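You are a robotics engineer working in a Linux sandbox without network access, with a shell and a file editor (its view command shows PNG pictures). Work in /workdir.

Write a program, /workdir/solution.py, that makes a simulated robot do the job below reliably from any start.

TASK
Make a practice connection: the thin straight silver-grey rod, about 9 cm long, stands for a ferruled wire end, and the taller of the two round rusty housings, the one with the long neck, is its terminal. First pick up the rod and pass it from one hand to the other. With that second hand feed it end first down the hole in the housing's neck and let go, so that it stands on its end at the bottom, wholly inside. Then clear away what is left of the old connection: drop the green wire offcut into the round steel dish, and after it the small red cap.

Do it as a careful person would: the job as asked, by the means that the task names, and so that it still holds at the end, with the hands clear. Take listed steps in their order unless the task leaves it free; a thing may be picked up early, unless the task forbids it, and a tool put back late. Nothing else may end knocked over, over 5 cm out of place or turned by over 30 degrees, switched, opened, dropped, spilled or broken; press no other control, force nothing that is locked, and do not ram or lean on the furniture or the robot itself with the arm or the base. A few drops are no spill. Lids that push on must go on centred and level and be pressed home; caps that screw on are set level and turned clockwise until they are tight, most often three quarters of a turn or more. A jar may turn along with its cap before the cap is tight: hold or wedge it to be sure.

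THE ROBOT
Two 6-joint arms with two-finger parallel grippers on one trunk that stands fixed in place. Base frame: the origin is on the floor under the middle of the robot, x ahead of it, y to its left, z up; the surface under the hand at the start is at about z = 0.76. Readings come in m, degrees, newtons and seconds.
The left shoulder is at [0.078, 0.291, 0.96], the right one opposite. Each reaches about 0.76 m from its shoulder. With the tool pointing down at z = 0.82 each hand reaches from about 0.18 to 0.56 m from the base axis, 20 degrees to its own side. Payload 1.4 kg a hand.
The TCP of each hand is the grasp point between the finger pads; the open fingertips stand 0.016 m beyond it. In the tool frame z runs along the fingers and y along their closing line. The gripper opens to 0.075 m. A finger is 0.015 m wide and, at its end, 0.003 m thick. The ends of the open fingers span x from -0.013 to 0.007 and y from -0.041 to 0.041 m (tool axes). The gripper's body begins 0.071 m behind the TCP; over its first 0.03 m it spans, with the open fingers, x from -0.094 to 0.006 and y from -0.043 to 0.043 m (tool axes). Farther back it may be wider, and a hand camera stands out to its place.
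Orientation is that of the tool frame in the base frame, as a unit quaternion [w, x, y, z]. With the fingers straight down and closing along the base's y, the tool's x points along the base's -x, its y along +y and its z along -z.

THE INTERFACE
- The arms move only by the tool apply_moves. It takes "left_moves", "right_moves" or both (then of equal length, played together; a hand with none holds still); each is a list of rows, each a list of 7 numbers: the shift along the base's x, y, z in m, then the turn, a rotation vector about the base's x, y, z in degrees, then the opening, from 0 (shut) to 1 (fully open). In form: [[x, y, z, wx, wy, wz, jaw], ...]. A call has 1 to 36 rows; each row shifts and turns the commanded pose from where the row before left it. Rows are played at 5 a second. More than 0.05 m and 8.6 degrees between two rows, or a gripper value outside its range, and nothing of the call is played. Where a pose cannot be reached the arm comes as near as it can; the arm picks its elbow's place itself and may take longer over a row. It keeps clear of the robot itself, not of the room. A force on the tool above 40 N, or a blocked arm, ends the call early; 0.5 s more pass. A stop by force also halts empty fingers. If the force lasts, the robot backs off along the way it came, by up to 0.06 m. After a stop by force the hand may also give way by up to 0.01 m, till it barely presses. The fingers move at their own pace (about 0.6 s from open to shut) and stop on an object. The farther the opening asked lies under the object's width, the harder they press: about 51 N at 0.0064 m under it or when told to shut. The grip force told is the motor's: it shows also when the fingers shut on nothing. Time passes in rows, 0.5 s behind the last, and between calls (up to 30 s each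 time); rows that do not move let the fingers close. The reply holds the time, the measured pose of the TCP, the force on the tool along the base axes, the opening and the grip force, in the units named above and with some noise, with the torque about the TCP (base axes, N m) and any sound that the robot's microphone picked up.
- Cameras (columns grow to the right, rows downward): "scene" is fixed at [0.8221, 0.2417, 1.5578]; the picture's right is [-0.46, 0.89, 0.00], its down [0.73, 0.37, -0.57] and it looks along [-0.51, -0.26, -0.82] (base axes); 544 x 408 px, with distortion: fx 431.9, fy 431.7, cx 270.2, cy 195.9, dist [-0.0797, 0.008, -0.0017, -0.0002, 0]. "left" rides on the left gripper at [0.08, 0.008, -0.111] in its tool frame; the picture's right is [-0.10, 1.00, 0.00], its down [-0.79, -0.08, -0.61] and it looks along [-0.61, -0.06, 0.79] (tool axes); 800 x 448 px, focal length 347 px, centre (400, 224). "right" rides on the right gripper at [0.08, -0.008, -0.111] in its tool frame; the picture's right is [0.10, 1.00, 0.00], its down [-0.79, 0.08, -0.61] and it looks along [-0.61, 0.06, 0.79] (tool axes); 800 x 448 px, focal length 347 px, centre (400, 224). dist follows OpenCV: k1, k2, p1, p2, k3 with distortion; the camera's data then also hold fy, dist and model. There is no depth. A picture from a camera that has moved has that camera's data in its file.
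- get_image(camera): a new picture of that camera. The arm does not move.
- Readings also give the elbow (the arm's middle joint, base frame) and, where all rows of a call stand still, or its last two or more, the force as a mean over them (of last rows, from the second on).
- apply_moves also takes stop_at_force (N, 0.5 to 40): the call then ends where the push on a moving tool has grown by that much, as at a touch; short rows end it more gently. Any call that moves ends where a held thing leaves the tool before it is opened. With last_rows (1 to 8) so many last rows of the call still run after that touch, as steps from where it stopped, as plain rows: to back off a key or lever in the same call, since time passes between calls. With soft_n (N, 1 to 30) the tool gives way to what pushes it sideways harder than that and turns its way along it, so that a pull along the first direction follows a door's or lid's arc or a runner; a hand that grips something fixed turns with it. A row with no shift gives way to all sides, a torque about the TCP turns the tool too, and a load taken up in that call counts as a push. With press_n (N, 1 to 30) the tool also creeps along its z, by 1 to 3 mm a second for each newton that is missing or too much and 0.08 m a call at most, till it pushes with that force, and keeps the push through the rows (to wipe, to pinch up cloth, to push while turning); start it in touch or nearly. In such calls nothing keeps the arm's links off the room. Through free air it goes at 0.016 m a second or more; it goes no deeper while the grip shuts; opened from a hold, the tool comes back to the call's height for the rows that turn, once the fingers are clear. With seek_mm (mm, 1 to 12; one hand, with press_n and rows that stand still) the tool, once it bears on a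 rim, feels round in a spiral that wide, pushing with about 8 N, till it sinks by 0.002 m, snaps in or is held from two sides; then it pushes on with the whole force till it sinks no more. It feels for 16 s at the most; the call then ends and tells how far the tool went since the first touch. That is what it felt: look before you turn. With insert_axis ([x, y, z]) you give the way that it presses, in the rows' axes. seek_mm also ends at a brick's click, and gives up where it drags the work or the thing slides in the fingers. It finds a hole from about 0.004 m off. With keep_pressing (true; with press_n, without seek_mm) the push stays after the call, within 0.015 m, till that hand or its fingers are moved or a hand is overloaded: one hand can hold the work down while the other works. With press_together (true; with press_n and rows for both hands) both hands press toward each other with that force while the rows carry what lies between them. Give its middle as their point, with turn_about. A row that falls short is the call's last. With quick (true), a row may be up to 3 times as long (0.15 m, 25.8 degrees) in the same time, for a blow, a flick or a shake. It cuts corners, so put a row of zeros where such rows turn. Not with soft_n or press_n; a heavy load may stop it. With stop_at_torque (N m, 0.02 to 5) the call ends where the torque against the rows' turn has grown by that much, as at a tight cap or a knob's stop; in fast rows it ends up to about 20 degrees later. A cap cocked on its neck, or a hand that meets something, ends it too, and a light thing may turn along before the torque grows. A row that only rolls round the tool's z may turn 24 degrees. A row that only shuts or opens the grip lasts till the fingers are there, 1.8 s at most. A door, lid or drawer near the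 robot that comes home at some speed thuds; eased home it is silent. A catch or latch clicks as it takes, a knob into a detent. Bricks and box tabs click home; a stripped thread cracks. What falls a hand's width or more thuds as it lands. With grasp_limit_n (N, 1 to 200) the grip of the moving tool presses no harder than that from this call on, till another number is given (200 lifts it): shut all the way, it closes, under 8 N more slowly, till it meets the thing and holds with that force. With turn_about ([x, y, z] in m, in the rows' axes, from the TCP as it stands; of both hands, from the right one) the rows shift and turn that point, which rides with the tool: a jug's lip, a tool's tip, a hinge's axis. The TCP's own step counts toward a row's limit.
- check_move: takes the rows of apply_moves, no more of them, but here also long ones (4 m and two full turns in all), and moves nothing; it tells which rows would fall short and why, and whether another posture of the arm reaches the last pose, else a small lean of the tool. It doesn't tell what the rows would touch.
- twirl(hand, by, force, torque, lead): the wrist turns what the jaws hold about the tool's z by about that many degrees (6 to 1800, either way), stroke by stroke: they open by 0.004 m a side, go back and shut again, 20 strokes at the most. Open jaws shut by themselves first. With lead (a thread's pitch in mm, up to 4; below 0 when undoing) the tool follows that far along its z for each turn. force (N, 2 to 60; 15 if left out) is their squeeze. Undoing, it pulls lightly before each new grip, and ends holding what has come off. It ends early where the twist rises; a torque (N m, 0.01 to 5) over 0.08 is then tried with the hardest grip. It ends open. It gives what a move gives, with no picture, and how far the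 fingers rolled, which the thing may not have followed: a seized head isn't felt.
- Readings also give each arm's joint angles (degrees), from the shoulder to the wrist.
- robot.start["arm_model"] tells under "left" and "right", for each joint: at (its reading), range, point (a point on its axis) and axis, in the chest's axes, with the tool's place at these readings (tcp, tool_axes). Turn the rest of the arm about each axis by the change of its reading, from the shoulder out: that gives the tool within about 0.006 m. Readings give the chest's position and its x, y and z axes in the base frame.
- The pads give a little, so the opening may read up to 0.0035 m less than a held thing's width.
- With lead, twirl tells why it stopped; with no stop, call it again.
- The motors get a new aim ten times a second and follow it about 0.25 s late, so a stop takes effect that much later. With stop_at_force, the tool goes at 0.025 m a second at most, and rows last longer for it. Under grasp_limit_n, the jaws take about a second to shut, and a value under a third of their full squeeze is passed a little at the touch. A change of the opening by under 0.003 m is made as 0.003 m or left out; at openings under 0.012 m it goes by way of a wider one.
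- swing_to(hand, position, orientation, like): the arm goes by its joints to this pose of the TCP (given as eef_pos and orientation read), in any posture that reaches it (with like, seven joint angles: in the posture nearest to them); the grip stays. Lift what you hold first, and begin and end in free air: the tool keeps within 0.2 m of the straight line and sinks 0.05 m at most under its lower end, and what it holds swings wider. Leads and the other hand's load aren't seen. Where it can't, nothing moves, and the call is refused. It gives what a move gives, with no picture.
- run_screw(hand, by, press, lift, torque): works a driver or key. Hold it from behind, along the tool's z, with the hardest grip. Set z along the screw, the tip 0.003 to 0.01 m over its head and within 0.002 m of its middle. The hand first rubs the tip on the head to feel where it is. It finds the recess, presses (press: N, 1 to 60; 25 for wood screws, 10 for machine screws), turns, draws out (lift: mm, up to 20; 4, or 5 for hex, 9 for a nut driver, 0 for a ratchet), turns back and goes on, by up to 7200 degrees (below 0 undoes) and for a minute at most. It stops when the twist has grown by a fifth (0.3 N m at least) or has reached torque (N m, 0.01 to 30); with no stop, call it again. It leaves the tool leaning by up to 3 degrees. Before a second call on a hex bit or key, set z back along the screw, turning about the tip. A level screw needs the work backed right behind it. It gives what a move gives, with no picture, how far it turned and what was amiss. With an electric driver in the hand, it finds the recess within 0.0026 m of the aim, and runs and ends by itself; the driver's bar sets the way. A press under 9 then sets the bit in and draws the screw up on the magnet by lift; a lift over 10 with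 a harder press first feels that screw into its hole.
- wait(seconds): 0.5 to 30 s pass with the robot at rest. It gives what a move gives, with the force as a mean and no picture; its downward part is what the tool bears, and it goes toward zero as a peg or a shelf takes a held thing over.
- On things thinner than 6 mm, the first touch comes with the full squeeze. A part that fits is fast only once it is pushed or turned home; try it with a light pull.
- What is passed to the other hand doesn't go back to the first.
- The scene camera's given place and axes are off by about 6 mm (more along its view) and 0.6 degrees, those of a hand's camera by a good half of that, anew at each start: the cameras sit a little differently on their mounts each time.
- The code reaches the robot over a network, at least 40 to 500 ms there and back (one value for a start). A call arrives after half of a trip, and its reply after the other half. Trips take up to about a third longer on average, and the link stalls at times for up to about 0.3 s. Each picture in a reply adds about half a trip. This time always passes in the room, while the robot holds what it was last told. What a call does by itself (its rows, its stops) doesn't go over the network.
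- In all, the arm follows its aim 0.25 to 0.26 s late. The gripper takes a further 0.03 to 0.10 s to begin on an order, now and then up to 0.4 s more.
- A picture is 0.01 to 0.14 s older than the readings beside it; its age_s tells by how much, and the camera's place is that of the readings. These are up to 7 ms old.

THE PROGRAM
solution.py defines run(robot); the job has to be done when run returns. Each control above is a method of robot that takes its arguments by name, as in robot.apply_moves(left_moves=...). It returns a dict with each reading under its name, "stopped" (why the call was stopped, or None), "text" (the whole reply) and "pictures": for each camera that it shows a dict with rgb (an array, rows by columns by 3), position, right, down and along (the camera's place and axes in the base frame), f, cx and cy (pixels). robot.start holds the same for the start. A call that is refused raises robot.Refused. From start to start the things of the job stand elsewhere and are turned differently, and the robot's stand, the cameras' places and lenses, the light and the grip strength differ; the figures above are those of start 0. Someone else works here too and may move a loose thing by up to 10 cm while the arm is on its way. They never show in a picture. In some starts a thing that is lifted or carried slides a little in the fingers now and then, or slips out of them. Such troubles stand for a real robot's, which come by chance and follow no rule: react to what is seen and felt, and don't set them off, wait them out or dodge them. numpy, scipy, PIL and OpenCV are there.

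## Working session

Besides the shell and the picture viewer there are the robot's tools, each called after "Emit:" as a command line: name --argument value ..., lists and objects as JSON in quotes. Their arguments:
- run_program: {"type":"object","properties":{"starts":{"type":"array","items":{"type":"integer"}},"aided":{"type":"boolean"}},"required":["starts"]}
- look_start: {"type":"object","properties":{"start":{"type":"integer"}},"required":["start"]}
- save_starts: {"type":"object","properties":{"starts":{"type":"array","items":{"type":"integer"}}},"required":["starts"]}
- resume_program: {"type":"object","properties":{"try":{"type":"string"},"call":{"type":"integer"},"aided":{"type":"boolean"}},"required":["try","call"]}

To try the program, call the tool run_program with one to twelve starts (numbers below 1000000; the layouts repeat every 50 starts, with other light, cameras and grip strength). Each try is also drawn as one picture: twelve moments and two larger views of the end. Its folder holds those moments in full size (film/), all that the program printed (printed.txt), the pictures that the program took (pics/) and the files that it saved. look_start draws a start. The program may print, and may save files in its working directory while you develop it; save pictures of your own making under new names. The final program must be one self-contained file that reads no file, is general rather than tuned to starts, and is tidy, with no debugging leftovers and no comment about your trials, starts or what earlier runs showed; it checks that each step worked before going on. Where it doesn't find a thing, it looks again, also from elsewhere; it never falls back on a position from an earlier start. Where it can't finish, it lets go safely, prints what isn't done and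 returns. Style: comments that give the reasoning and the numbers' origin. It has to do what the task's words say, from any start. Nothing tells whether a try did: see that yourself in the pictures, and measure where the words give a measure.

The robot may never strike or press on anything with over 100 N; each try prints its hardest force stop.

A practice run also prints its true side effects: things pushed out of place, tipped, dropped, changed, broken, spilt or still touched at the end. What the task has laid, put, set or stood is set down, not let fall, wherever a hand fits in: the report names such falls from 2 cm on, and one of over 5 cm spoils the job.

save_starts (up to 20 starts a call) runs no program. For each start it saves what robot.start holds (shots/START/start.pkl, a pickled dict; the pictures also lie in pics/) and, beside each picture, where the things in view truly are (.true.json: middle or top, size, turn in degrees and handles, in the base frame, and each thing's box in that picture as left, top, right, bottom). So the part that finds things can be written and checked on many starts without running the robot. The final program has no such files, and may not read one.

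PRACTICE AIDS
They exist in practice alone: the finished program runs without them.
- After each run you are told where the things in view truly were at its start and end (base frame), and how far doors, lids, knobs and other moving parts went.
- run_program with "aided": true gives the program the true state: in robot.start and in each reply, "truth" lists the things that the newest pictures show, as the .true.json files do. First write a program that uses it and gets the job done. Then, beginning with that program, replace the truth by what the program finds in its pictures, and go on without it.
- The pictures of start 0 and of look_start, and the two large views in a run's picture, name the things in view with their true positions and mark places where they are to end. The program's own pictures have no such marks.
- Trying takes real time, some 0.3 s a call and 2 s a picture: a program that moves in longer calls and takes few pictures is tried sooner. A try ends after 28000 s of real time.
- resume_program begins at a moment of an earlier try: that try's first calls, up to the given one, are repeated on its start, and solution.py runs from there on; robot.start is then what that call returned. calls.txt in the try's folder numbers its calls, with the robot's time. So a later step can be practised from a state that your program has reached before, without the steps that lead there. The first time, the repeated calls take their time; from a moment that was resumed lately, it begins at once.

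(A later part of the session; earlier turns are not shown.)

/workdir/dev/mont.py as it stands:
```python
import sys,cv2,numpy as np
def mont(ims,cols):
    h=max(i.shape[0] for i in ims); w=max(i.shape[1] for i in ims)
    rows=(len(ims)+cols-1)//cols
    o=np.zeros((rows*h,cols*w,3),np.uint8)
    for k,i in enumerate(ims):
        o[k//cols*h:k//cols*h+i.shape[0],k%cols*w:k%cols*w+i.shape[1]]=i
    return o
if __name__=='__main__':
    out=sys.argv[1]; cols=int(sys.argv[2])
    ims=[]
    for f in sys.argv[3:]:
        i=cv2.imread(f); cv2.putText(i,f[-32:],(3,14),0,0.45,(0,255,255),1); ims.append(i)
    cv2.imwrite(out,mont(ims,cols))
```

```bash
cd /workdir && cat dev/parts/40_rig.py dev/parts/50_room.py
```

```text
# ---------------------------------------------------------------- moving the arms

def straight_path(start, goal, step):
    """Poses on the straight way between two; they are played at five a second."""
    shift, spin = (goal - start)[:3, 3], turn_between(start, goal)
    count = 1 + int(max(np.linalg.norm(shift) / step, np.linalg.norm(spin) / (5 * DEG)))
    parts = np.arange(1, count + 1)[:, None] / count
    return make_pose(turn(parts * spin) @ start[:3, :3], start[:3, 3] + parts * shift)


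class Rig:
    """Moves the hands to true poses and keeps the calibration up to date."""

    # A joint sticks until its command leads by about this much, and the shoulder
    # by more for each N m that it bears.
    FRICTION = DEG * np.array([0.2, 0.05, 0.4, 0.28, 0.32, 0.28])
    LOAD_FRICTION = DEG * np.array([0, 0.06, 0, 0, 0, 0])

    def __init__(self, robot):
        self.robot, self.state = robot, robot.start
        self.arms = {hand: Arm(hand, robot.start) for hand in HANDS}
        # Rows are steps from the commanded pose, which the robot does not report.
        self.commanded = {hand: self._read_pose(hand) for hand in HANDS}
        self.opening = dict.fromkeys(HANDS, MAX_OPENING)
        # Joint angles at which the robot would not go on, to keep clear of itself.
        self.dead_ends = {hand: [] for hand in HANDS}
        self.survey = Survey(self.arms)
        for hand in HANDS:
            self.survey.add(View(hand, robot.start["pictures"][hand], self.reading(hand)))

    def _read_pose(self, hand):
        w, x, y, z = self.state[hand + "_orientation"]
        return make_pose(Rotation.from_quat([x, y, z, w]).as_matrix(), self.state[hand + "_eef_pos"])

    def reading(self, hand):
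        q = np.delete(self.state[hand + "_joint angles"], 2) * DEG
        return Reading(self.arms[hand], q, self._read_pose(hand), self.commanded[hand])

    def tool(self, hand):
        """The true pose of the TCP."""
        reading = self.reading(hand)
        q = reading.q + self.survey.joint_errors(hand, reading)
        return reading.arm.stance @ reading.arm.chain(q)[0] @ reading.as_read

    def rest(self, seconds):
        self.state = self.robot.wait(seconds=seconds)

    def picture(self, camera):
        """A new picture, not yet registered."""
        if camera == "scene":
            return View(camera, self.robot.get_image(camera=camera)["pictures"][camera])
        # The picture is older than the readings, so the arm has to be at rest.
        self.rest(0.5)
        picture = self.robot.get_image(camera=camera)["pictures"][camera]
        return View(camera, picture, self.reading(camera))

    def look(self, camera):
        view = self.picture(camera)
        self.survey.register(view)
        return view

    def _play(self, hand, poses, **options):
        """Send the commanded pose through poses, in calls of up to 36 rows."""
        rows, last = [], self.commanded[hand]
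        for pose in poses:
            step = np.append((pose - last)[:3, 3], turn_between(last, pose) / DEG)
            # A row may be 0.05 m and 8.6 degrees long.
            count = 1 + int(max(np.linalg.norm(step[:3]) / 0.045, np.linalg.norm(step[3:]) / 8))
            rows += [[*(step / count).tolist(), self.opening[hand] / MAX_OPENING]] * count
            last = pose
        self.commanded[hand] = last
        reason = None
        for first in range(0, len(rows), 36):
            self.state = self.robot.apply_moves(**{hand + "_moves": rows[first:first + 36]}, **options)
            reason = self.state["stopped"]
            if not reason and "out of reach" in self.state["text"]:
                reason = "a pose was out of its reach"
                self.dead_ends[hand].append(self.reading(hand).q)
            if reason:
                break
        if reason:
            self._find_command(hand)
            raise Setback(f"the {hand} arm stopped: {reason}")

    def _find_command(self, hand):
        """After a stop the command is unknown; a swing to where the hand is sets it anew."""
        self.commanded[hand] = self._read_pose(hand)
        try:
            self.state = self.robot.swing_to(hand=hand, position=self.state[hand + "_eef_pos"],
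                                             orientation=self.state[hand + "_orientation"],
                                             like=self.state[hand + "_joint angles"])
        except self.robot.Refused:
            pass

    def follow(self, hand, path):
        """Take the tool through true poses, each joint's command leading it by its friction."""
        arm, now = self.arms[hand], self.reading(hand)
        last = arm.solve(now.tool)[0]
        lead = arm.solve(self.commanded[hand])[0] - last
        last = last + self.survey.joint_errors(hand, now)
        poses = []
        for pose in path:
            q = arm.reach(pose)[0]
            way = np.sign(q - last) * (abs(q - last) > 0.04 * DEG)
            # A joint that goes on the same way keeps a larger lead that it has needed.
            friction = self.FRICTION + self.LOAD_FRICTION * abs(arm.weight_torques(q))
            lead = np.where(way != 0, way * np.clip(lead * way, friction, 4 * friction), lead)
            there = Reading(arm, q - arm.zero_errors, pose, arm.chain(q - arm.zero_errors + lead)[0])
            aim = q - self.survey.joint_errors(hand, there) + lead
            poses.append(arm.chain(np.clip(aim, arm.limits[:, 0] + DEG, arm.limits[:, 1] - DEG))[0])
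            last = q
        self._play(hand, poses)

    def line(self, hand, goal, step=0.015):
        self.follow(hand, straight_path(self.tool(hand), goal, step))

    def settle(self, hand, goal, tolerance=0.001, tries=5):
        """Nudge the tool until it rests at a true pose; return what is still missing."""
        for _ in range(tries):
            if np.linalg.norm((goal - self.tool(hand))[:3, 3]) < tolerance:
                break
            self.line(hand, goal)
        return (goal - self.tool(hand))[:3, 3]

    def grip(self, hand, opening, force=200):
        self.opening[hand] = opening
        self._play(hand, [self.commanded[hand]], grasp_limit_n=force)

    def gap(self, hand):
        return self.state[hand + "_opening"]

    def joint_path(self, hand, start, goal, detour=np.zeros(6)):
        """Poses along an even turn of the joints, with a detour of theirs added midway."""
        arm = self.arms[hand]
        first, last = arm.reach(start)[0], arm.reach(goal)[0]
        count = 4 + int(max((abs(last - first) + 3 * abs(detour)).max() / (5 * DEG),
                            np.linalg.norm((goal - start)[:3, 3]) / 0.025))
        # Half an ellipse: it sets out along the detour, and is slow at both ends.
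        phase = np.linspace(0, np.pi, count + 1)[1:, None]
        angles = first + (last - first) * (1 - np.cos(phase)) / 2 + detour * np.sin(phase)
        return arm.stance @ [arm.chain(q)[0] for q in angles]

    def swing(self, hand, goal):
        self.follow(hand, self.joint_path(hand, self.tool(hand), goal))

    def parking(self, hand):
        """High on the hand's own side, clear of the other arm and of the room's sides."""
        side = self.arms[hand].side
        return make_pose(tool_axes(0, 0), [0.27, 0.34 * side, 1.0])

    def tour(self, hand):
        """Poses that overlook the hand's half of the bench and tell its joints' errors apart."""
        # x, y to the hand's own side, z; heading to that side, tilt and side swing in degrees.
        # All keep the hand 6 cm or more above the tall housing, the highest thing in reach.
        stops = ((0.42, 0.24, 0.98, 0, 12, 0), (0.44, 0.17, 0.96, 55, 0, -14),
                 (0.43, 0.10, 0.97, -25, 25, 0), (0.31, 0.09, 0.96, -30, 0, 0),
                 (0.42, 0.20, 0.96, -105, 0, 12))
        side = self.arms[hand].side
        return [make_pose(tool_axes(side * heading * DEG, tilt * DEG, side * swing * DEG), [x, side * y, z])
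                for x, y, z, heading, tilt, swing in stops]

    def calibrate(self):
        survey = self.survey
        for hand in HANDS:
            self.swing(hand, self.parking(hand))
        survey.add(self.picture("scene"))
        for hand in HANDS:
            views = []
            for pose in self.tour(hand):
                self.swing(hand, pose)
                views.append(self.picture(hand))
                survey.add(views[-1])
            tips = find_fingertips(views)
            if tips is not None:
                survey.fingertips[hand] = (views[0], FINGERTIPS, tips)
            self.swing(hand, self.parking(hand))
        survey.calibrate()


# ---------------------------------------------------------------- what is in the way

def hand_balls(opening):
    """Balls (x, y, z, radius) in tool axes that outline the hand, from pictures of it.

    A finger is a wedge: straight in front, and sloping away at 45 degrees behind.
    """
    back = [[0.0155, -0.004, 0.003], [-0.002, -0.02, 0.005], [-0.01, -0.029, 0.007],
            [-0.03, -0.05, 0.014], [-0.042, -0.07, 0.019], [-0.055, -0.094, 0.024]]
    depths, edges, thicknesses = np.array(back)[::-1].T
    balls = []
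    for z in np.append(np.arange(0.0155, -0.02, -0.005), [-0.03, -0.042, -0.055]):
        edge, y = np.interp(z, depths, edges), opening / 2 + np.interp(z, depths, thicknesses)
        for x in np.linspace(0.007, edge, 2 - int(edge / 0.024)):
            balls += [[x, -y, z, 0], [x, y, z, 0]]
    balls += [[x, y, -0.08, 0.024] for x in (-0.078, -0.045, -0.012) for y in (-0.03, 0, 0.03)]
    # Motor, wrist, the camera and its bracket.
    return np.array(balls + [[-0.044, 0, -0.115, 0.04], [-0.044, 0, -0.166, 0.075],
                             [0.085, 0, -0.118, 0.03], [0.03, 0, -0.13, 0.025]])


def as_balls(points, radius):
    return np.column_stack([points, np.full(len(points), radius)])


def lowest(poses, balls):
    return (to_base(poses, balls[:, :3])[..., 2] - balls[:, 3]).min(-1)


class Room:
    """The things on the bench, as upright tubes: x, y, inner and outer radius, top."""

    def __init__(self, views):
        self.mouth, self.dish = find_mouth(views), find_dish(views)
        if self.mouth is None or self.dish is None:
            raise Setback("the tall housing or the dish is not to be seen")
        # The rusty stand behind the housing overhangs the bench, so it is not found as clutter.
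        # Triangulated, its nearest corner lies 13.5 cm beyond the mouth and 20 cm to the left.
        self.corner = self.mouth + [0.135, 0.2, 0]
        caps = [cap[0] for cap in map(find_cap, views) if cap is not None]
        self.cap = np.median(caps, axis=0) if caps else None
        # What has a shape of its own here may be moved, so it must not stay among the clutter.
        pillars = find_clutter(views)
        for place, reach in ((self.mouth, 0.095), (self.dish, 0.1), (self.cap, 0.035)):
            if place is not None:
                pillars = pillars[np.linalg.norm((pillars - place)[:, :2], axis=1) > reach]
        self.clutter = np.array([[x, y, -1, 0.008, top] for x, y, top in pillars
                                 if self.before_stand(x, y) > -0.01]).reshape(-1, 5)

    def before_stand(self, x, y):
        """The distance from a wedge that takes in the stand, whose front recedes by 1 in 4."""
        return self.corner[0] + abs(y - self.corner[1]) / 4 - x

    def refresh(self, view):
        """Take note of what has been moved, by 10 cm at most."""
        self.sees_mouth(view)
        self.sees_dish(view)
        if self.cap is not None:
            cap = find_cap(view, around(self.cap, 0.13))
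            self.cap = self.cap if cap is None else cap[0]

    def sees_mouth(self, view):
        mouth = find_mouth([view], around(self.mouth, 0.15))
        self.mouth = self.mouth if mouth is None else mouth
        return mouth is not None

    def sees_dish(self, view):
        dish = find_dish([view], around(self.dish, 0.2))
        self.dish = self.dish if dish is None else dish
        return dish is not None

    def tubes(self):
        # The housing's neck, ribs and flange; the dish's wall, and its floor with the nuts on it.
        tubes = [[*self.mouth[:2], HOLE_RADIUS, NECK_RADIUS, MOUTH_Z],
                 [*self.mouth[:2], HOLE_RADIUS, 0.05, 0.825],
                 [*self.mouth[:2], HOLE_RADIUS, FLANGE_RADIUS, 0.803],
                 [*self.dish[:2], 0.06, DISH_RADIUS + 0.001, DISH_RIM_Z],
                 [*self.dish[:2], -1, 0.06, DISH_FLOOR_Z + NUT_HEIGHT]]
        if self.cap is not None:
            tubes.append([*self.cap[:2], -1, CAP_RADIUS + 0.002, BENCH_Z + CAP_HEIGHT])
        return np.vstack([tubes, self.clutter])

    def distance(self, points, others=()):
        """From points to the nearest thing on the bench, the robot's body, or other balls.

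        What is over 6 cm away does not matter, and the bench itself does not count.
        """
        x, y, z = np.moveaxis(points, -1, 0)
        nearest = np.minimum(np.minimum(x - BODY_X, self.before_stand(x, y)), 0.14)
        tubes = self.tubes()
        off = np.maximum(tubes[:, :2] - (x.max(), y.max()), (x.min(), y.min()) - tubes[:, :2]).max(1)
        for cx, cy, inner, outer, top in tubes[off < tubes[:, 3] + 0.14]:
            near = (abs(x - cx) < outer + 0.14) & (abs(y - cy) < outer + 0.14) & (z < top + 0.14)
            out = np.hypot(x[near] - cx, y[near] - cy)
            beside = np.maximum(inner - out, out - outer)
            above = z[near] - top
            gap = np.hypot(np.maximum(beside, 0), np.maximum(above, 0)) + np.minimum(np.maximum(beside, above), 0)
            nearest[near] = np.minimum(nearest[near], gap)
        for cx, cy, cz, radius in others:
            nearest = np.minimum(nearest, np.sqrt((x - cx) ** 2 + (y - cy) ** 2 + (z - cz) ** 2) - radius)
        return nearest

    def clearance(self, poses, balls, others=()):
        points = to_base(poses, balls[:, :3]).astype(np.float32)
        return (self.distance(points, others) - balls[:, 3]).min(-1)
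```

```bash
cd /workdir && cat dev/parts/60_plan.py
```

```text
# ---------------------------------------------------------------- planning

# How each thing is found and taken: the fingertips' height over the bench, how much deeper
# the soft arm is sent so that they surely get there, and the squeeze in N.
Kind = namedtuple("Kind", "name find least_seen radius tip_height press force")
ROD = Kind("rod", find_rod, 0.04, ROD_RADIUS, 0, 0.008, 200)
WIRE = Kind("green wire", find_wire, 0.035, WIRE_RADIUS, 0, 0.008, 20)
CAP = Kind("red cap", find_cap, 0.022, CAP_RADIUS, 0.004, 0, 6)
# A way to take a thing, with the points of the thing as they will lie in the tool.
Grasp = namedtuple("Grasp", "cost hand pose opening load")

# The hand's camera, and the middle of what it sees past the fingers (tool axes).
CAMERA, SIGHT = np.array([0.08, 0, -0.111]), np.array([-np.sin(17 * DEG), 0, np.cos(17 * DEG)])
# The height from which the hand goes straight down on a thing.
HOVER = 0.04
# The jaws' openings for going round the rod's end, and for letting go inside the neck.
TAKING_OPENING, RELEASE_OPENING = 0.026, 0.009
# So much of the rod lies between the second hand's pads; the rest can go down the hole.
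OVERLAP = 0.016


def other_hand(hand):
    return HANDS[hand == "left"]


def crowding(gap, least, wanted):
    """The cost of having less room than wanted; under the least it is ruled out."""
    return np.where(gap < least, np.inf, 4 * np.maximum(1 - gap / wanted, 0) ** 2)


def cheapest(cost, more):
    """The lowest total and its index, where more(indices) gives costs that are slow to work out."""
    order = np.argsort(cost)[:min(np.isfinite(cost).sum(), 9000)]
    best = np.inf, 0
    for first in range(0, len(order), 150):
        batch = order[first:first + 150]
        if cost[batch[0]] >= best[0]:
            break
        total = cost[batch] + more(batch)
        best = min(best, (total.min(), batch[total.argmin()]))
    return best


def rod_frame(end, far_end):
    """A frame at one end of a rod that lies between the pads, with z along it (tool axes)."""
    way = far_end - end
    return make_pose(turn([0, np.arctan2(way[0], way[2]), 0]), end)


def rod_in_second_hand(angle):
    """The rod's points where it leaves the pads by their front corner, at an angle to the fingers."""
    way = np.array([np.sin(angle), 0, np.cos(angle)])
    return np.array([0.0045, 0, 0.0155]) + np.outer(np.linspace(0, ROD_LENGTH, 17) - OVERLAP, way)


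def longer_end_last(rods):
    """The rods' points, in tool axes, from the end nearer the pads to the one that sticks out."""
    reach = np.linalg.norm(rods[..., [0, -1], :] - PINCH, axis=-1)
    return np.where((reach[..., 0] > reach[..., 1])[..., None, None], rods[..., ::-1, :], rods)


def from_above(sights):
    return 8 * (1 + sights[:, 2])


def down_the_bore(sights):
    """Steep enough to reach the rod, 3 cm down, and slanted enough to have the wall behind it."""
    return ((np.arccos(-sights[:, 2]) - 13 * DEG) / (4 * DEG)) ** 2


def cost_for_passing(rods):
    """About 5 cm should stick out, best on the camera's side, and not back toward the hand."""
    x, _, z = (longer_end_last(rods)[:, -1] - PINCH).T
    return ((np.hypot(x, z) - 0.053) / 0.012) ** 2 + (np.minimum(z, 0) / 0.012) ** 2 + 0.5 * (x < 0)


def cost_for_feeding(rods):
    """All but a centimetre should stick out, on the camera's side and well ahead of the fingers.

    Failing that, it is taken by its middle, to be laid down more handily.
    """
    x, _, z = (longer_end_last(rods)[:, -1] - PINCH).T
    cost = ((np.hypot(x, z) - 0.073) / 0.003) ** 2 + ((np.arctan2(x, z) - 55 * DEG) / (8 * DEG)) ** 2
    return np.where(cost < 4.5, cost, 10 + cost_for_carrying(rods))


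def cost_for_carrying(things):
    """A thing held by its middle does not tip."""
    return np.sum((things[:, things.shape[1] // 2] - PINCH) ** 2, -1) / 0.018 ** 2


class Planner:
    """Picks poses out of grids of candidates, by how well they are reached and how free they are."""

    def __init__(self, rig, room):
        self.rig, self.room = rig, room
        # What each hand holds, as balls in its axes.
        self.load = {hand: np.zeros((0, 4)) for hand in HANDS}

    def balls(self, hand):
        return np.vstack([hand_balls(self.rig.gap(hand)), self.load[hand]])

    def as_obstacle(self, hand):
        """A hand with its load and its forearm, as balls in the room."""
        balls, tool, arm = self.balls(hand), self.rig.tool(hand), self.rig.arms[hand]
        # The robot itself halts an arm some centimetres short of the other gripper's body.
        balls[balls[:, 3] > 0.02, 3] += 0.02
        elbow, forearm_end = to_base(arm.stance, arm.chain(arm.reach(tool)[0])[1][2:4])
        return np.vstack([np.column_stack([to_base(tool, balls[:, :3]), balls[:, 3]]),
                          as_balls(np.linspace(elbow, forearm_end, 6), 0.045)])

    def strain(self, hand, poses):
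        """The cost of nearing the joints' limits, and a little for reaching out or rolling far."""
        q, margin = self.rig.arms[hand].reach(poses)
        cost = crowding(margin, 2 * DEG, 14 * DEG) + 0.3 * q[..., 1] ** 2 + 0.1 * q[..., 5] ** 2
        for dead_end in self.rig.dead_ends[hand]:
            cost += 10 * np.exp(-np.sum((q - dead_end) ** 2, -1) / (20 * DEG) ** 2)
        return cost

    def access(self, hand, place):
        """The cost of having the fingertips at a place."""
        out, tilt = place - self.rig.arms[hand].base, degrees(0, 50, 10)
        poses = pose_with(tool_axes(np.arctan2(out[1], out[0]), tilt), PINCH, place)
        return np.min(self.strain(hand, poses) + (tilt / (25 * DEG)) ** 2)

    def free_air(self, poses, balls, others=()):
        """The clearance from the things, the other balls and the bench."""
        return np.minimum(self.room.clearance(poses, balls, others), lowest(poses, balls) - BENCH_Z)

    def route(self, hand, goal):
        """A path that keeps 3 cm clear, or as much as its ends allow, by the least detour."""
        start, balls, others = self.rig.tool(hand), self.balls(hand), self.as_obstacle(other_hand(hand))
        ends = np.array([start, goal])
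        at_ends = self.free_air(ends, balls, others)
        # First swinging out to the hand's own side, lifting at the shoulder and folding the
        # elbow; where none of these will do, any way round.
        out, lift, fold = grid(degrees(0, 30, 15), DEG * np.array([0, 3, 6, 10, 15, 22, 30]), degrees(0, 20, 10))
        usual = np.pad(np.column_stack([-out, -lift - fold, fold]), ((0, 0), (0, 3)))
        unusual = np.random.default_rng(0).normal(size=(300, 6)) * DEG * np.array([12, 15, 20, 25, 20, 25])
        best = -np.inf, None
        for detour in [*usual[np.argsort(out + lift + fold)], *unusual[np.argsort(abs(unusual).sum(1))]]:
            path = self.rig.joint_path(hand, start, goal, detour)
            if self.rig.arms[hand].reach(path)[1].min() < min(0, *self.rig.arms[hand].reach(ends)[1]) - 0.5 * DEG:
                continue
            away = np.linalg.norm(path[:, None, :3, 3] - ends[:, :3, 3], axis=-1)
            needed = np.minimum((at_ends - 0.2 * abs(at_ends) + 0.2 * away).min(1), 0.03)
            spare = (self.free_air(path, balls, others) - needed).min()
            if spare >= 0:
                return path
            if spare > best[0]:
                best = spare, path
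        if best[0] < -0.015:
            raise Setback(f"the {hand} hand finds no free way")
        return best[1]

    def vantage(self, hand, target, sight_cost, nearest, like, tried):
        """A pose from which the hand's camera sees a point; sight_cost rates the line of sight.

        The arm stands much as in the pose like, and looks otherwise than from the places tried.
        """
        heading, tilt, side, aside, distance = grid(
            degrees(-165, 180, 15), degrees(-30, 100, 10), degrees(-45, 45, 15),
            degrees(-24, 24, 12), (nearest, nearest + 0.05))
        axes, arm = tool_axes(heading, tilt, side), self.rig.arms[hand]
        # The picture is wide, so the point need not be in its middle column.
        ways = unit(SIGHT + np.outer(np.tan(aside), [0, 1, 0]))
        poses = pose_with(axes, CAMERA + distance[:, None] * ways, target)
        eyes = to_base(poses, [CAMERA])[:, 0]
        sights = unit(target - eyes)
        cost = self.strain(hand, poses) + sight_cost(sights) + 8 * (distance - nearest) + 6 * aside ** 2
        cost += 0.4 * np.sum((arm.reach(poses)[0] - arm.reach(like)[0]) ** 2, -1)
        # Unless it shows the bench, the picture cannot be registered.
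        cost += 4 * np.maximum(sights[:, 2] + 0.6, 0)
        for eye in tried:
            cost += 6 * np.exp(-np.sum((sights - unit(target - eye)) ** 2, -1) / (20 * DEG) ** 2)
        balls, others = self.balls(hand), self.as_obstacle(other_hand(hand))

        def room_to_look(i):
            # The line of sight has to be free too, but needs less room than the hand.
            line = eyes[i, None] + np.arange(0.05, nearest - 0.04, 0.015)[:, None] * sights[i, None]
            return crowding(np.minimum(self.free_air(poses[i], balls, others),
                                       self.room.distance(line, others).min(1) + 0.01), 0.015, 0.04)

        total, i = cheapest(cost, room_to_look)
        if not np.isfinite(total):
            raise Setback(f"the {hand} hand finds no place to look from")
        return poses[i]

    def grasp(self, hand, kind, points, grip_cost):
        """The best way to take a thing off the bench; grip_cost rates its place in the fingers."""
        grasps = []
        # Pads that meet a thin thing askew turn it as they close, and need a wider opening.
        for askew in degrees(0, 50, 10) if len(points) > 1 else (0,):
            if len(points) > 1:
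                index, flip, sign, tilt, side = grid(np.arange(1, 16), (0, np.pi), (-1, 1),
                                                     degrees(-30, 42, 3), degrees(-3, 3, 3))
                way = points[np.minimum(index + 2, 16)] - points[np.maximum(index - 2, 0)]
                heading = np.arctan2(way[:, 1], way[:, 0]) + flip + sign * askew
            else:
                index, sign, heading, tilt, side = grid((0,), (1,), degrees(-170, 180, 10),
                                                        degrees(-24, 42, 3), degrees(-3, 3, 3))
            opening = (2 * kind.radius + 0.018 * np.sin(askew)) / np.cos(askew) + 0.02
            poses = pose_with(tool_axes(heading, tilt, side), PINCH, points[index])
            poses[:, 2, 3] += BENCH_Z + kind.tip_height - lowest(poses, hand_balls(2 * kind.radius))
            spots = points[index][:, None]
            turned = spots + (points - spots) @ turn(np.outer(-sign * askew, UP))
            loads = (turned - poses[:, None, :3, 3]) @ poses[:, :3, :3]
            cost = (self.strain(hand, poses) + self.strain(hand, shifted(poses, HOVER * UP)) / 2
                    + grip_cost(loads) + (tilt / (25 * DEG)) ** 2 + (side / (3 * DEG)) ** 2
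                    + (askew / (25 * DEG)) ** 2)
            balls = hand_balls(opening)
            total, i = cheapest(cost, lambda i: crowding(self.room.clearance(poses[i], balls), 0.003, 0.02))
            grasps.append(Grasp(total, hand, poses[i], opening, loads[i]))
        return min(grasps, key=lambda grasp: grasp.cost)

    def meeting(self, giver, wanted):
        """Where the giver should hold the rod so that the other hand can take it as wanted."""
        taker, rod = other_hand(giver), self.load[giver][:, :3]
        from_giver = np.linalg.inv(rod_frame(rod[-1], rod[0]))
        from_taker = np.linalg.inv(rod_frame(wanted[0], wanted[-1]))
        rolls = make_pose(turn(np.outer(degrees(0, 345, 15), UP)), np.zeros(3))
        places = np.column_stack(grid(np.arange(0.34, 0.5, 0.035), np.arange(-0.15, 0.16, 0.05), (0.83, 0.87, 0.92)))
        # Should the rod slip, it had best fall a short way, on open bench that the taker reaches.
        below = places * [1, 1, 0] + BENCH_Z * UP
        open_bench = np.minimum(self.room.distance(below), (below[:, 0] - BENCH_EDGE) / 2)
        place_cost = (8 * (places[:, 2] - 0.83) + 3 * np.maximum(1 - open_bench / 0.08, 0) ** 2
                      + 12 * np.maximum(np.linalg.norm((below - self.rig.arms[taker].base)[:, :2], axis=1) - 0.42, 0))
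        place, azimuth, slope = grid(np.arange(len(places)), degrees(0, 330, 30), degrees(90, 165, 15))
        frames = make_pose(tool_axes(azimuth, np.pi - slope), places[place])[:, None] @ rolls
        poses = {giver: frames @ from_giver, taker: frames @ from_taker}
        # The calibration holds best with the fingers pointing down.
        costs = {hand: self.strain(hand, poses[hand]) + 1.5 * (1 + poses[hand][..., 2, 2]) ** 2 for hand in HANDS}
        balls = {giver: hand_balls(TAKING_OPENING), taker: hand_balls(TAKING_OPENING)}
        apart = self._apart(from_giver, rolls @ from_taker)
        between = apart[(np.arange(len(rolls)) - np.arange(len(rolls))[:, None]) % len(rolls)]
        cost = (place_cost[place, None, None] + costs[giver][..., None] + costs[taker][:, None] + between)

        def room_for_both(indices):
            n, i, j = np.unravel_index(indices, cost.shape)
            return crowding(np.minimum(self.free_air(poses[giver][n, i], self.balls(giver)),
                                       self.free_air(poses[taker][n, j], balls[taker])), 0.015, 0.04)

        total, index = cheapest(cost.ravel(), room_for_both)
        n, i, j = np.unravel_index(index, cost.shape)
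        return total, poses[giver][n, i]

    @staticmethod
    def _apart(pose, poses):
        """The cost of two hands' nearness; the fingers may come closer than the bodies."""
        balls = hand_balls(TAKING_OPENING)
        radii = np.where(balls[:, 3] > 0, balls[:, 3] + 0.01, 0)
        gaps = np.linalg.norm(to_base(poses, balls[:, :3])[:, :, None] - to_base(pose, balls[:, :3]), axis=-1)
        return crowding((gaps - radii - radii[:, None]).min((1, 2)), 0.008, 0.025)

    def taking(self, taker, wanted):
        """The pose in which a hand's pads lie round the end of the rod that the other holds."""
        rod, holder = self.load[other_hand(taker)][:, :3], self.rig.tool(other_hand(taker))
        roll, swing = grid(degrees(0, 355, 5), degrees(-6, 6, 3))
        poses = (holder @ rod_frame(rod[-1], rod[0]) @ make_pose(turn(np.outer(roll, UP)), np.zeros(3))
                 @ make_pose(turn(np.outer(swing, [0, 1, 0])), np.zeros(3))
                 @ np.linalg.inv(rod_frame(wanted[0], wanted[-1])))
        cost = (self.strain(taker, poses) + self._apart(holder, poses) + (swing / (6 * DEG)) ** 2
                + 1.5 * (1 + poses[:, 2, 2]) ** 2
                + crowding(self.free_air(poses, hand_balls(TAKING_OPENING)), 0.012, 0.04))
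        return cost.min(), poses[cost.argmin()]

    def insertion(self, hand, rod):
        """Cost and poses for the rod's tip just over the hole, and for the rod as deep as it goes."""
        mouth, way = self.room.mouth, rod[-1] - rod[0]
        out = mouth - self.rig.arms[hand].base
        heading, lean, ahead, depth = grid(np.arctan2(out[1], out[0]) + degrees(-30, 30, 15), degrees(-9, 9, 3),
                                           np.arange(-0.006, 0.0141, 0.002), np.arange(-0.02, 0.025, 0.002))
        tilt = np.arctan2(way[0], way[2]) + lean
        shift = np.column_stack([ahead * np.cos(heading), ahead * np.sin(heading), -depth])
        deep = pose_with(tool_axes(heading, tilt), PINCH, mouth + shift)
        # Higher up the wrist runs out of bend; a rod that leans a little goes in just as well.
        extra = degrees(0, 20, 5)
        above = pose_with(tool_axes(heading[:, None], tilt[:, None] + extra), rod[-1], mouth + 0.015 * UP)
        above_cost = self.strain(hand, above) / 2 + ((lean[:, None] + extra) / (20 * DEG)) ** 2
        above = above[np.arange(len(above)), above_cost.argmin(1)]
        fall = to_base(deep, rod[-1:])[:, 0, 2] - BENCH_Z
        cost = (np.where(fall < 0.055, 200 * fall, np.inf) + self.strain(hand, deep) + above_cost.min(1)
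                + (lean / (8 * DEG)) ** 2)
        balls = np.vstack([hand_balls(RELEASE_OPENING), as_balls(rod, ROD_RADIUS)])
        bodies = balls[balls[:, 3] > 0.01]
        total, i = cheapest(cost, lambda i: crowding(self.room.clearance(deep[i], balls), 0.004, 0.009)
                            + crowding(self.free_air(deep[i], bodies), 0.005, 0.02))
        return total, above[i], deep[i]

    def lowering(self, hand, places, rolls, opening, avoid):
        """Cost and pose for the load's lowest point at one of the places, away from some points.

        The hand faces away from its shoulder, turned by one of the rolls.
        """
        load, out = self.load[hand], places - self.rig.arms[hand].base
        place, roll, tilt = grid(np.arange(len(places)), rolls, degrees(-30, 50, 10))
        heading = np.arctan2(out[place, 1], out[place, 0]) + roll
        poses = pose_with(tool_axes(heading, tilt), load[:, :3].mean(0), places[place])
        poses[:, 2, 3] += places[place, 2] - lowest(poses, load)
        rise = np.maximum(places[place, 2] - lowest(poses, hand_balls(opening)), 0)
        poses[:, 2, 3] += rise
        points = to_base(poses, load[:, :3])
        cost = (self.strain(hand, poses) + self.strain(hand, shifted(poses, HOVER * UP)) / 2
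                + 100 * (points[..., 2].max(1) - places[place, 2]) + (tilt / (30 * DEG)) ** 2
                + 30 * np.linalg.norm(places[place] - places.mean(0), axis=1))
        if len(avoid):
            gaps = np.linalg.norm((points[:, :, None] - avoid)[..., :2], axis=-1) - 2 * load[:, 3:]
            cost += 2 * crowding(gaps.min((1, 2)), -np.inf, 0.022)
        balls = np.vstack([hand_balls(opening), load])
        total, i = cheapest(cost, lambda i: crowding(self.room.clearance(poses[i], balls), 0.0, 0.004))
        return total, poses[i]
```

```bash
cd /workdir && cat dev/parts/70_job.py dev/rec.py dev/lib.py dev/ed.py
```

```text
# ---------------------------------------------------------------- the job

NOTHING = np.zeros((0, 4))


def nearest_on(points, spot):
    """The point nearest to a spot on the line through a thing's points."""
    line = np.linspace(points, np.roll(points, -1, 0), 12)[:, :max(len(points) - 1, 1)].reshape(-1, 3)
    return line[np.linalg.norm(line - spot, axis=1).argmin()]


class Job:
    def __init__(self, robot):
        self.rig = Rig(robot)
        self.room = self.plan = None
        # The hand that the rod has been passed to; from then on the other must not have it.
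        self.second = None
        # Whether the rod has been seen to go down the bore.
        self.entered = False
        self.scraps = np.zeros((0, 3))

    # ---- small motions and looks

    def travel(self, hand, goal):
        self.rig.follow(hand, self.plan.route(hand, goal))

    def park(self, hand):
        if np.linalg.norm((self.rig.parking(hand) - self.rig.tool(hand))[:3, 3]) > 0.02:
            self.travel(hand, self.rig.parking(hand))

    def rise(self, hand, height=HOVER):
        self.rig.line(hand, shifted(self.rig.tool(hand), height * UP), step=0.008)

    def holder(self):
        return next((hand for hand in HANDS if len(self.plan.load[hand])), None)

    def grips(self, hand):
        """Whether shut jaws have something between them."""
        return self.rig.gap(hand) > 0.0008

    def release(self, hand, opening):
        self.plan.load[hand] = NOTHING
        self.rig.grip(hand, opening)

    def views_of(self, hand, target, sight_cost=from_above, nearest=0.21, like=None):
        """Pictures of a place, from one side after another for as long as they are asked for."""
        like, tried = self.rig.tool(hand) if like is None else like, []
        for _ in range(3):
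            pose = self.plan.vantage(hand, target, sight_cost, nearest, like, tried)
            tried.append(to_base(pose, CAMERA))
            self.travel(hand, pose)
            yield self.rig.look(hand)

    def views_of_bench(self):
        for hand in HANDS:
            self.park(hand)
        yield self.rig.look("scene")
        for hand in HANDS:
            for pose in self.rig.tour(hand):
                self.travel(hand, pose)
                yield self.rig.look(hand)
            self.park(hand)

    def locate(self, kind):
        """The points of a thing that lies anywhere on the bench, or None."""
        for view in self.views_of_bench():
            self.room.refresh(view)
            points = kind.find(view)
            if points is not None:
                return points
        return None

    def inspect(self, hand, pose):
        """Bring the rod to a pose and measure how it lies in the fingers, with the other camera."""
        rig, rod = self.rig, self.plan.load[hand][:, :3]
        aside = pose[:3, :3] @ np.cross([0, 0.022, 0], unit(rod[-1] - rod[0]))
        # To the side that takes it up, or else toward the shoulder, where it is sure to reach.
        aside = shifted(pose, aside * np.sign(aside @ [-0.5, 0, 1]))
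        self.travel(hand, aside)
        rig.grip(other_hand(hand), MAX_OPENING)
        for before in self.views_of(other_hand(hand), to_base(pose, rod[12]),
                                    lambda sights: 8 * (1 - abs(sights @ pose[:3, 1]))):
            start = rig.tool(hand)
            rig.line(hand, pose, step=0.008)
            back = np.linalg.inv(rig.tool(hand)) @ start
            rig.look(hand)
            view = rig.look(other_hand(hand))
            seen = find_held_rod(view, before, rig.tool(hand), rig.tool(hand) @ back, rod)
            if seen is not None:
                self.plan.load[hand] = as_balls(seen, ROD_RADIUS)
                return view
            rig.line(hand, aside, step=0.008)
        raise Setback(f"the rod is not to be seen in the {hand} hand")

    # ---- picking up and putting down

    def pick(self, kind, points, hands, grip_cost):
        """Take a thing seen at these points with one of the hands, which come with a cost each."""
        rig, plan = self.rig, self.plan
        if points is None:
            raise Setback(f"the {kind.name} is not to be seen")

        def best_grasp(points, hands):
            if kind is CAP:
                self.room.cap = None
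            grasp = min((plan.grasp(hand, kind, points, grip_cost) for hand in hands),
                        key=lambda grasp: grasp.cost + hands[grasp.hand])
            if not np.isfinite(grasp.cost):
                raise Setback(f"the {kind.name} lies where it cannot be taken")
            return grasp

        grasp = best_grasp(points, hands)
        hand, place = grasp.hand, points.mean(0)
        self.park(other_hand(hand))
        rig.grip(hand, MAX_OPENING)
        for view in self.views_of(hand, place, like=grasp.pose):
            points = kind.find(view, around(place, 0.08))
            if points is not None:
                break
        else:
            raise Setback(f"the {kind.name} is no longer where it was seen")
        grasp = best_grasp(points, {hand: 0})
        rig.grip(hand, grasp.opening)
        self.travel(hand, shifted(grasp.pose, HOVER * UP))
        # A last look from close by, where the fingers may hide a part of it.
        spot = nearest_on(points, to_base(grasp.pose, PINCH))
        seen = kind.find(rig.look(hand), around(place, 0.08), least=kind.least_seen)
        shift = None if seen is None else nearest_on(seen, spot) - spot
        if shift is None or np.linalg.norm(shift) > 0.006:
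            raise Setback(f"the {kind.name} has been moved")
        pose = shifted(grasp.pose, shift)
        rig.line(hand, shifted(pose, 0.009 * UP), step=0.008)
        rig.settle(hand, shifted(pose, 0.009 * UP), tolerance=0.002, tries=2)
        rig.line(hand, shifted(pose, -kind.press * UP), step=0.003)
        rig.settle(hand, shifted(pose, -kind.press * UP), tolerance=kind.press + 0.0018, tries=2)
        rig.grip(hand, 0, kind.force)
        plan.load[hand] = as_balls(longer_end_last(grasp.load), min(kind.radius, CAP_HEIGHT / 2))
        self.rise(hand)
        if not self.grips(hand):
            raise Setback(f"the {kind.name} did not come up with the hand")
        return hand

    def lower(self, hand, places, rolls, avoid=()):
        """Bring the load over the best of the places; return how to let go of it there."""
        opening = self.rig.gap(hand) + 0.014
        cost, pose = self.plan.lowering(hand, places, rolls, opening, avoid)
        if not np.isfinite(cost):
            raise Setback(f"the {hand} hand finds no place to let go")
        self.travel(hand, shifted(pose, HOVER * UP))
        return pose, opening

    def let_go(self, hand, pose, opening):
        self.rig.line(hand, pose, step=0.006)
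        self.rig.settle(hand, pose, tolerance=0.002, tries=1)
        self.release(hand, opening)
        self.rise(hand)

    def set_down(self, hand):
        """Put the load on open bench, across the arm's line: so it can be taken by either end."""
        side = self.rig.arms[hand].side
        places = np.column_stack(grid(np.arange(0.36, 0.49, 0.03), side * np.arange(-0.1, 0.36, 0.04), [BENCH_Z + 0.002]))
        self.park(other_hand(hand))
        places = places[np.argsort(-self.room.distance(places))[:8]]
        self.let_go(hand, *self.lower(hand, places, DEG * np.array([-90, -70, 70, 90])))

    # ---- the steps

    def prepare(self):
        self.rig.calibrate()
        self.room = Room(self.rig.survey.views[len(HANDS):])
        self.plan = Planner(self.rig, self.room)

    def hand_over(self, giver):
        rig, plan, taker = self.rig, self.plan, other_hand(giver)
        wanted = min((rod_in_second_hand(angle) for angle in degrees(30, 55, 5)),
                     key=lambda rod: plan.insertion(taker, rod)[0])
        self.park(taker)
        cost, pose = plan.meeting(giver, wanted)
        if not np.isfinite(cost):
            self.set_down(giver)
            raise Setback("the rod sat badly for passing")
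        self.inspect(giver, pose)
        cost, pose = plan.taking(taker, wanted)
        if not np.isfinite(cost):
            raise Setback("the rod has shifted in the fingers")
        # The pads come along the rod from beyond its end.
        ready = shifted(pose, 0.035 * pose[:3, :3] @ unit(wanted[0] - wanted[-1]))
        rig.grip(taker, TAKING_OPENING)
        self.travel(taker, ready)
        rig.look(taker)
        rig.line(taker, pose, step=0.006)
        rig.settle(taker, pose)
        rig.grip(taker, 0, ROD.force)
        if not self.grips(taker):
            self.release(taker, TAKING_OPENING)
            rig.line(taker, ready)
            raise Setback("the second hand missed the rod")
        self.second = taker
        rod = to_local(rig.tool(taker), to_base(rig.tool(giver), plan.load[giver][::-1, :3]))
        plan.load[taker] = as_balls(rod * [1, 0, 1], ROD_RADIUS)
        self.release(giver, TAKING_OPENING)
        tool = rig.tool(giver)
        rig.line(giver, shifted(tool, -0.05 * tool[:3, 2]), step=0.008)
        self.park(giver)

    def feed(self, hand):
        rig, plan, room = self.rig, self.plan, self.room
        self.entered = False

        def poses():
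            cost, above, deep = plan.insertion(hand, plan.load[hand][:, :3])
            if not np.isfinite(cost):
                self.set_down(hand)
                raise Setback("the rod sat badly for feeding")
            return above, deep

        known = room.mouth
        if not room.sees_mouth(self.inspect(hand, poses()[0])):
            any(room.sees_mouth(view) for view in self.views_of(other_hand(hand), known, nearest=0.28))
        if np.linalg.norm(room.mouth - known) > 0.01:
            raise Setback("the housing has been moved")
        above, deep = poses()
        self.park(other_hand(hand))
        rig.line(hand, above)
        rig.settle(hand, above, tolerance=0.003, tries=2)
        try:
            # From half way down, the hand's own camera sees the whole mouth with the rod in it.
            path = straight_path(above, deep, 0.006)
            rig.follow(hand, path[:len(path) // 2])
            view, known = rig.look(hand), room.mouth
            print("  bore", room.sees_mouth(view), room.mouth - known, steel_in_bore(view, room.mouth))  #DEV
            if not (room.sees_mouth(view) and steel_in_bore(view, room.mouth) > 0.7):
                raise Setback("the rod is not seen to enter the hole")
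            self.entered = True
            deep = shifted(deep, room.mouth - known)
            rig.line(hand, shifted(deep, 0.012 * UP), step=0.006)
            rig.settle(hand, shifted(deep, 0.012 * UP), tolerance=0.002, tries=2)
            rig.line(hand, deep, step=0.003)
            self.release(hand, RELEASE_OPENING)
        finally:
            rig.line(hand, above, step=0.008)

    def rod_shows_in_bore(self):
        """Look down the hole from several sides, for the rod hides under the nearer wall."""
        room = self.room
        for hand in sorted(HANDS, key=lambda hand: hand != self.second):
            self.park(other_hand(hand))
            self.rig.grip(hand, MAX_OPENING)
            for view in self.views_of(hand, room.mouth, down_the_bore, nearest=0.18):
                print("  bore", hand, room.sees_mouth(view), np.arccos(unit(view.pose[:3, 3] - room.mouth)[2]) / DEG, steel_in_bore(view, room.mouth))  #DEV
                if room.sees_mouth(view) and steel_in_bore(view, room.mouth) > 0.45:
                    return True
        return False

    def connect(self):
        if self.holder() is None and not self.entered:
            points = self.locate(ROD)
            # It may have slipped out right over the hole.
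            if points is None and self.second and self.rod_shows_in_bore():
                return
            hands, grip_cost = ([self.second], cost_for_feeding) if self.second else (HANDS, cost_for_passing)
            self.pick(ROD, points, dict.fromkeys(hands, 0), grip_cost)
        if self.second is None:
            self.hand_over(self.holder())
        if self.holder() is not None:
            self.feed(self.second)
        if not self.rod_shows_in_bore():
            if self.locate(ROD) is not None:
                self.entered = False
                raise Setback("the rod lies outside the housing")
            print("The rod went down the hole and is nowhere outside, but does not show in the dark.")

    def in_dish(self, kind, hand):
        self.park(other_hand(hand))
        self.rig.grip(hand, MAX_OPENING)
        for view in self.views_of(hand, self.room.dish, nearest=0.25):
            self.room.sees_dish(view)
            points = kind.find(view, around(self.room.dish, 0.09), DISH_FLOOR_Z, kind.least_seen)
            if points is not None:
                self.scraps = points
                return np.linalg.norm((points - self.room.dish)[:, :2], axis=1).max() < DISH_RADIUS
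        return False

    def clear_away(self, kind):
        room, hand = self.room, self.holder()
        if hand is None:
            points = self.locate(kind)
            hands = {hand: self.plan.access(hand, room.dish) for hand in HANDS}
            # It may have slipped out right over the dish, where it is hard to see from afar.
            if points is None or np.linalg.norm((points.mean(0) - room.dish)[:2]) < DISH_RADIUS:
                if self.in_dish(kind, min(hands, key=hands.get)):
                    return
            hand = self.pick(kind, points, hands, cost_for_carrying)
        for view in self.views_of(hand, room.dish, nearest=0.25):
            if room.sees_dish(view):
                break
        else:
            raise Setback("the dish is no longer where it was seen")
        known = room.dish
        x, y = grid(np.arange(-0.03, 0.031, 0.01), np.arange(-0.03, 0.031, 0.01))
        places = np.column_stack([x + known[0], y + known[1], 0 * x + DISH_FLOOR_Z + 0.01])
        pose, opening = self.lower(hand, places, degrees(-120, 120, 15), np.vstack([find_nuts(view, known), self.scraps]))
        seen = any(room.sees_dish(self.rig.look(camera)) for camera in (hand, "scene"))
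        print("  dish", seen, room.dish - known)  #DEV
        if np.linalg.norm(room.dish - known) > 0.01:
            raise Setback("the dish has been moved")
        self.let_go(hand, pose, opening)
        if not self.in_dish(kind, hand):
            raise Setback(f"the {kind.name} is not in the dish")

    def withdraw(self):
        """Put down what is still held, and get both hands clear."""
        if self.holder() is not None:
            self.set_down(self.holder())
        for hand in HANDS:
            self.park(hand)

    def recover(self):
        """Let things come to rest, take stock of what the hands hold, and lift them off the bench."""
        self.rig.rest(1.5)
        for hand in HANDS if self.plan else ():
            if not self.grips(hand):
                self.plan.load[hand] = NOTHING
            if lowest(self.rig.tool(hand), self.plan.balls(hand)) < BENCH_Z + 0.025:
                self.rise(hand)

    def persist(self, step, tries=8):
        """Whether a step got done; each takes up from the state that the last try left."""
        for _ in range(tries):
            try:
                self.recover()
                step()
                return True
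            except (Setback, self.rig.robot.Refused) as trouble:
                print(f"Setback: {trouble}.")
        return False


def run(robot):
    job = Job(robot)
    steps = {"finding the housing and the dish": job.prepare,
             "passing the rod and standing it in the housing": job.connect,
             "dropping the green wire into the dish": lambda: job.clear_away(WIRE),
             "dropping the red cap into the dish": lambda: job.clear_away(CAP)}
    to_do = list(steps)
    while to_do and job.persist(steps[to_do[0]]):
        to_do.pop(0)
    if job.plan is not None and not job.persist(job.withdraw):
        to_do.append("getting the hands empty and clear")
    print("Not done: " + "; ".join(to_do) + "." if to_do else "Done.")


# ======== dev only
import pickle, traceback, time
np.set_printoptions(linewidth=200, suppress=True, precision=4)
VIEWS = []; CALLS = []; RIGS = []; LOG = []
_print = print
def print(*a):
    m = ' '.join(map(str, a)); LOG.append('[%d v%d] ' % (len(CALLS), len(VIEWS)) + m)
    if not m.startswith(' '): _print(m[:150])
_vinit = View.__init__
def _vi(self, *a, **k):
    _vinit(self, *a, **k); self.tag = ' < '.join(f.name for f in reversed(traceback.extract_stack()[-7:-1]) if f.name not in ('picture', 'look', 'run', '_run', '<module>')); self.call = len(CALLS)
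    self.truth = CALLS[-1][2].get('truth') if CALLS else None; self.tools = {h: RIGS[0].tool(h) for h in HANDS} if RIGS else None; VIEWS.append(self)
View.__init__ = _vi
_rinit = Rig.__init__
def _ri(self, *a, **k):
    _rinit(self, *a, **k); RIGS.append(self)
Rig.__init__ = _ri
class Rec:
    def __init__(s, r): s._r = r; s.start = r.start; s.Refused = r.Refused
    def __getattr__(s, n):
        def f(**k):
            try: o = getattr(s._r, n)(**k)
            except s.Refused as e: print('   [refused', len(CALLS), n, e, ']'); raise
            CALLS.append((n, k, {a: b for a, b in o.items() if a != 'pictures'}))
            if o.get('stopped'): print('   [stopped', len(CALLS), n, o['stopped'], ']')
            for key in o:
                if 'sound' in key or 'short' in key or 'heard' in key: print('   [note', len(CALLS), key, o[key], ']')
            return o
        return f
def truth(name):
    for c in reversed(CALLS):
        for t in c[2].get('truth') or []:
            if name in t['name']: return t
_run = run
def run(robot):
    t0 = time.time()
    try: _run(Rec(robot))
    finally:
        out = []; open('trace.txt', 'w').write('\n'.join(LOG) + '\n')
        for v in VIEWS:
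            d = {k: x for k, x in v.__dict__.items() if k not in ('rgb', 'bare', 'reading')}
            d['png'] = cv2.imencode('.png', v.rgb)[1]
            if v.reading is not None: d['rd'] = {k: x for k, x in v.reading.__dict__.items() if k != 'arm'}
            out.append(d)
        st = {k: x for k, x in robot.start.items() if k != 'pictures'}
        sv = RIGS[0].survey if RIGS else None
        pickle.dump(dict(views=out, calls=CALLS, start=st, x=sv and sv.x, tips=sv and {h: t[2] for h, t in sv.fingertips.items()}, extra=globals().get('EXTRA')), open('log.pkl', 'wb'))
        print('[real s', round(time.time() - t0), 'pictures', len(VIEWS), ']')
def _trace(cls, name, show):
    f = getattr(cls, name)
    def g(self, *a, **k):
        r = f(self, *a, **k)
        try: m = show(self, r, *a, **k)
        except Exception as e: m = 'trace failed %r' % e
        if m: LOG.append('[%d t%.0f v%d] %s: %s' % (len(CALLS), RIGS[0].state['time'], len(VIEWS), name, m))
        return r
    setattr(cls, name, g)
def _d(h, pose):
    e = Rotation.from_matrix(pose[:3, :3] @ turn([0, np.pi, 0])).as_euler('ZXY') / DEG
    return f"p{pose[:3,3].round(3)} h{e[0]:.0f} s{e[1]:.0f} t{-e[2]:.0f} m{RIGS[0].arms[h].reach(pose)[1]/DEG:.0f}"
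def _mm(v): return (np.asarray(v) * 1e3).round(1)
_trace(Rig, 'grip', lambda s, r, h, o, f=200: o < 0.012 and f"{h} to {o:.3f} f{f}: gap {s.gap(h)} force {s.state[h+'_grip_force']} z {lowest(s.tool(h), hand_balls(s.gap(h)))-BENCH_Z:.4f}")
_trace(Rig, "settle", lambda s, r, h, *a, **k: np.linalg.norm(r) > 0.0025 and f"{h} miss {_mm(r)} F {s.state[h+'_ft_force']}")
_trace(Job, 'inspect', lambda s, r, h, p: f"{h} root {_mm(s.plan.load[h][0,:3])} tip {_mm(s.plan.load[h][-1,:3])} gap {s.rig.gap(h)}" + (f" err {_mm(to_base(s.rig.tool(h), s.plan.load[h][8,:3]) - truth('rod')['centre'])}" if truth('rod') else ""))
_trace(Job, 'pick', lambda s, r, k, *a: f"{k.name} {r} {_d(r, s.rig.tool(r))} root {_mm(s.plan.load[r][0,:3])} tip {_mm(s.plan.load[r][-1,:3])} gap {s.rig.gap(r)}")
_trace(Job, 'hand_over', lambda s, r, h: f"root {_mm(s.plan.load[s.second][0,:3])} tip {_mm(s.plan.load[s.second][-1,:3])} gap {s.rig.gap(s.second)}")
_trace(Planner, 'meeting', lambda s, r, h, w: f"{r[0]:.1f} {_d(h, r[1])} wanted {_mm(w[0])} {_mm(w[-1])}")
_trace(Planner, 'taking', lambda s, r, h, w: f"{r[0]:.1f} {_d(h, r[1])}")
_trace(Planner, 'lowering', lambda s, r, h, *a: f"{r[0]:.1f} {_d(h, r[1])}")
import glob,sys,pickle,os
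src=''.join(open(f).read() for f in sorted(glob.glob('/workdir/dev/parts/*.py')))
open('/tmp/whole.py','w').write(src)
exec(compile(src,'/tmp/whole.py','exec'))
np.set_printoptions(linewidth=200,suppress=True,precision=3)
def quat(q): return Rotation.from_quat([q[1],q[2],q[3],q[0]]).as_matrix()
from mont import mont
def load(run):
    D=pickle.load(open(f'/workdir/runs/{run}/log.pkl','rb')); V=[]
    arms={h:Arm(h,D['start']) for h in HANDS}
    for d in D['views']:
        v=View.__new__(View); v.__dict__.update(d); v.rgb=cv2.imdecode(d['png'],1); v.reading=None
        if 'rd' in d:
            v.reading=Reading.__new__(Reading); v.reading.__dict__.update(d['rd']); v.reading.arm=arms[v.camera]
        if v.bench_colour is None: v.learn_bench_colour()
        v.bare=v.bare_bench().astype(np.uint8); V.append(v)
    D['V']=V; D['arms']=arms
    return D
def bgr(v): return np.ascontiguousarray(v.rgb[...,::-1])
import json
def truths(s):
    th={}
    for c in ['scene','left','right']:
        for t in json.load(open(f'/workdir/shots/{s%50}/pics/000_{c}.true.json'))['things']:
            for k,n in (('rod','welding'),('wire','green wire'),('dish','parts dish'),('cap','red thread'),('housing','tall bearing')):
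                if n in t['name']: th.setdefault(k,t)
    return th
TOURS=['005_start0']+[f'006_start{s}' for s in (1,7,9,13,16,20,25,29)]
find_note=[]
def redo(D,n=14):
    S=Survey(D['arms'])
    for v in D['V'][:n]:
        v.bench_colour=None; S.add(v)
    for h,i in(('left',4),('right',9)):
        if h in D['tips']: S.fingertips[h]=(D['V'][i],FINGERTIPS,D['tips'][h])
    S.calibrate(); return S
def tour(r):
    D=load(r)
    for v,(p,t) in zip(D['V'],pickle.load(open('/workdir/dev/poses.pkl','rb'))[r]): v.pose,v.tool=p,t
    return D
def sub(p,*pairs):
    p='/workdir/dev/parts/'+p if '/' not in p else p; s=open(p).read()
    for a,b in zip(pairs[::2],pairs[1::2]):
        assert s.count(a)==1,(a,s.count(a)); s=s.replace(a,b)
    open(p,'w').write(s)
def between(p,a,b,new):
    p='/workdir/dev/parts/'+p if '/' not in p else p; s=open(p).read()
    i=s.index(a); j=s.index(b,i) if b else len(s); open(p,'w').write(s[:i]+new+s[j:])
```

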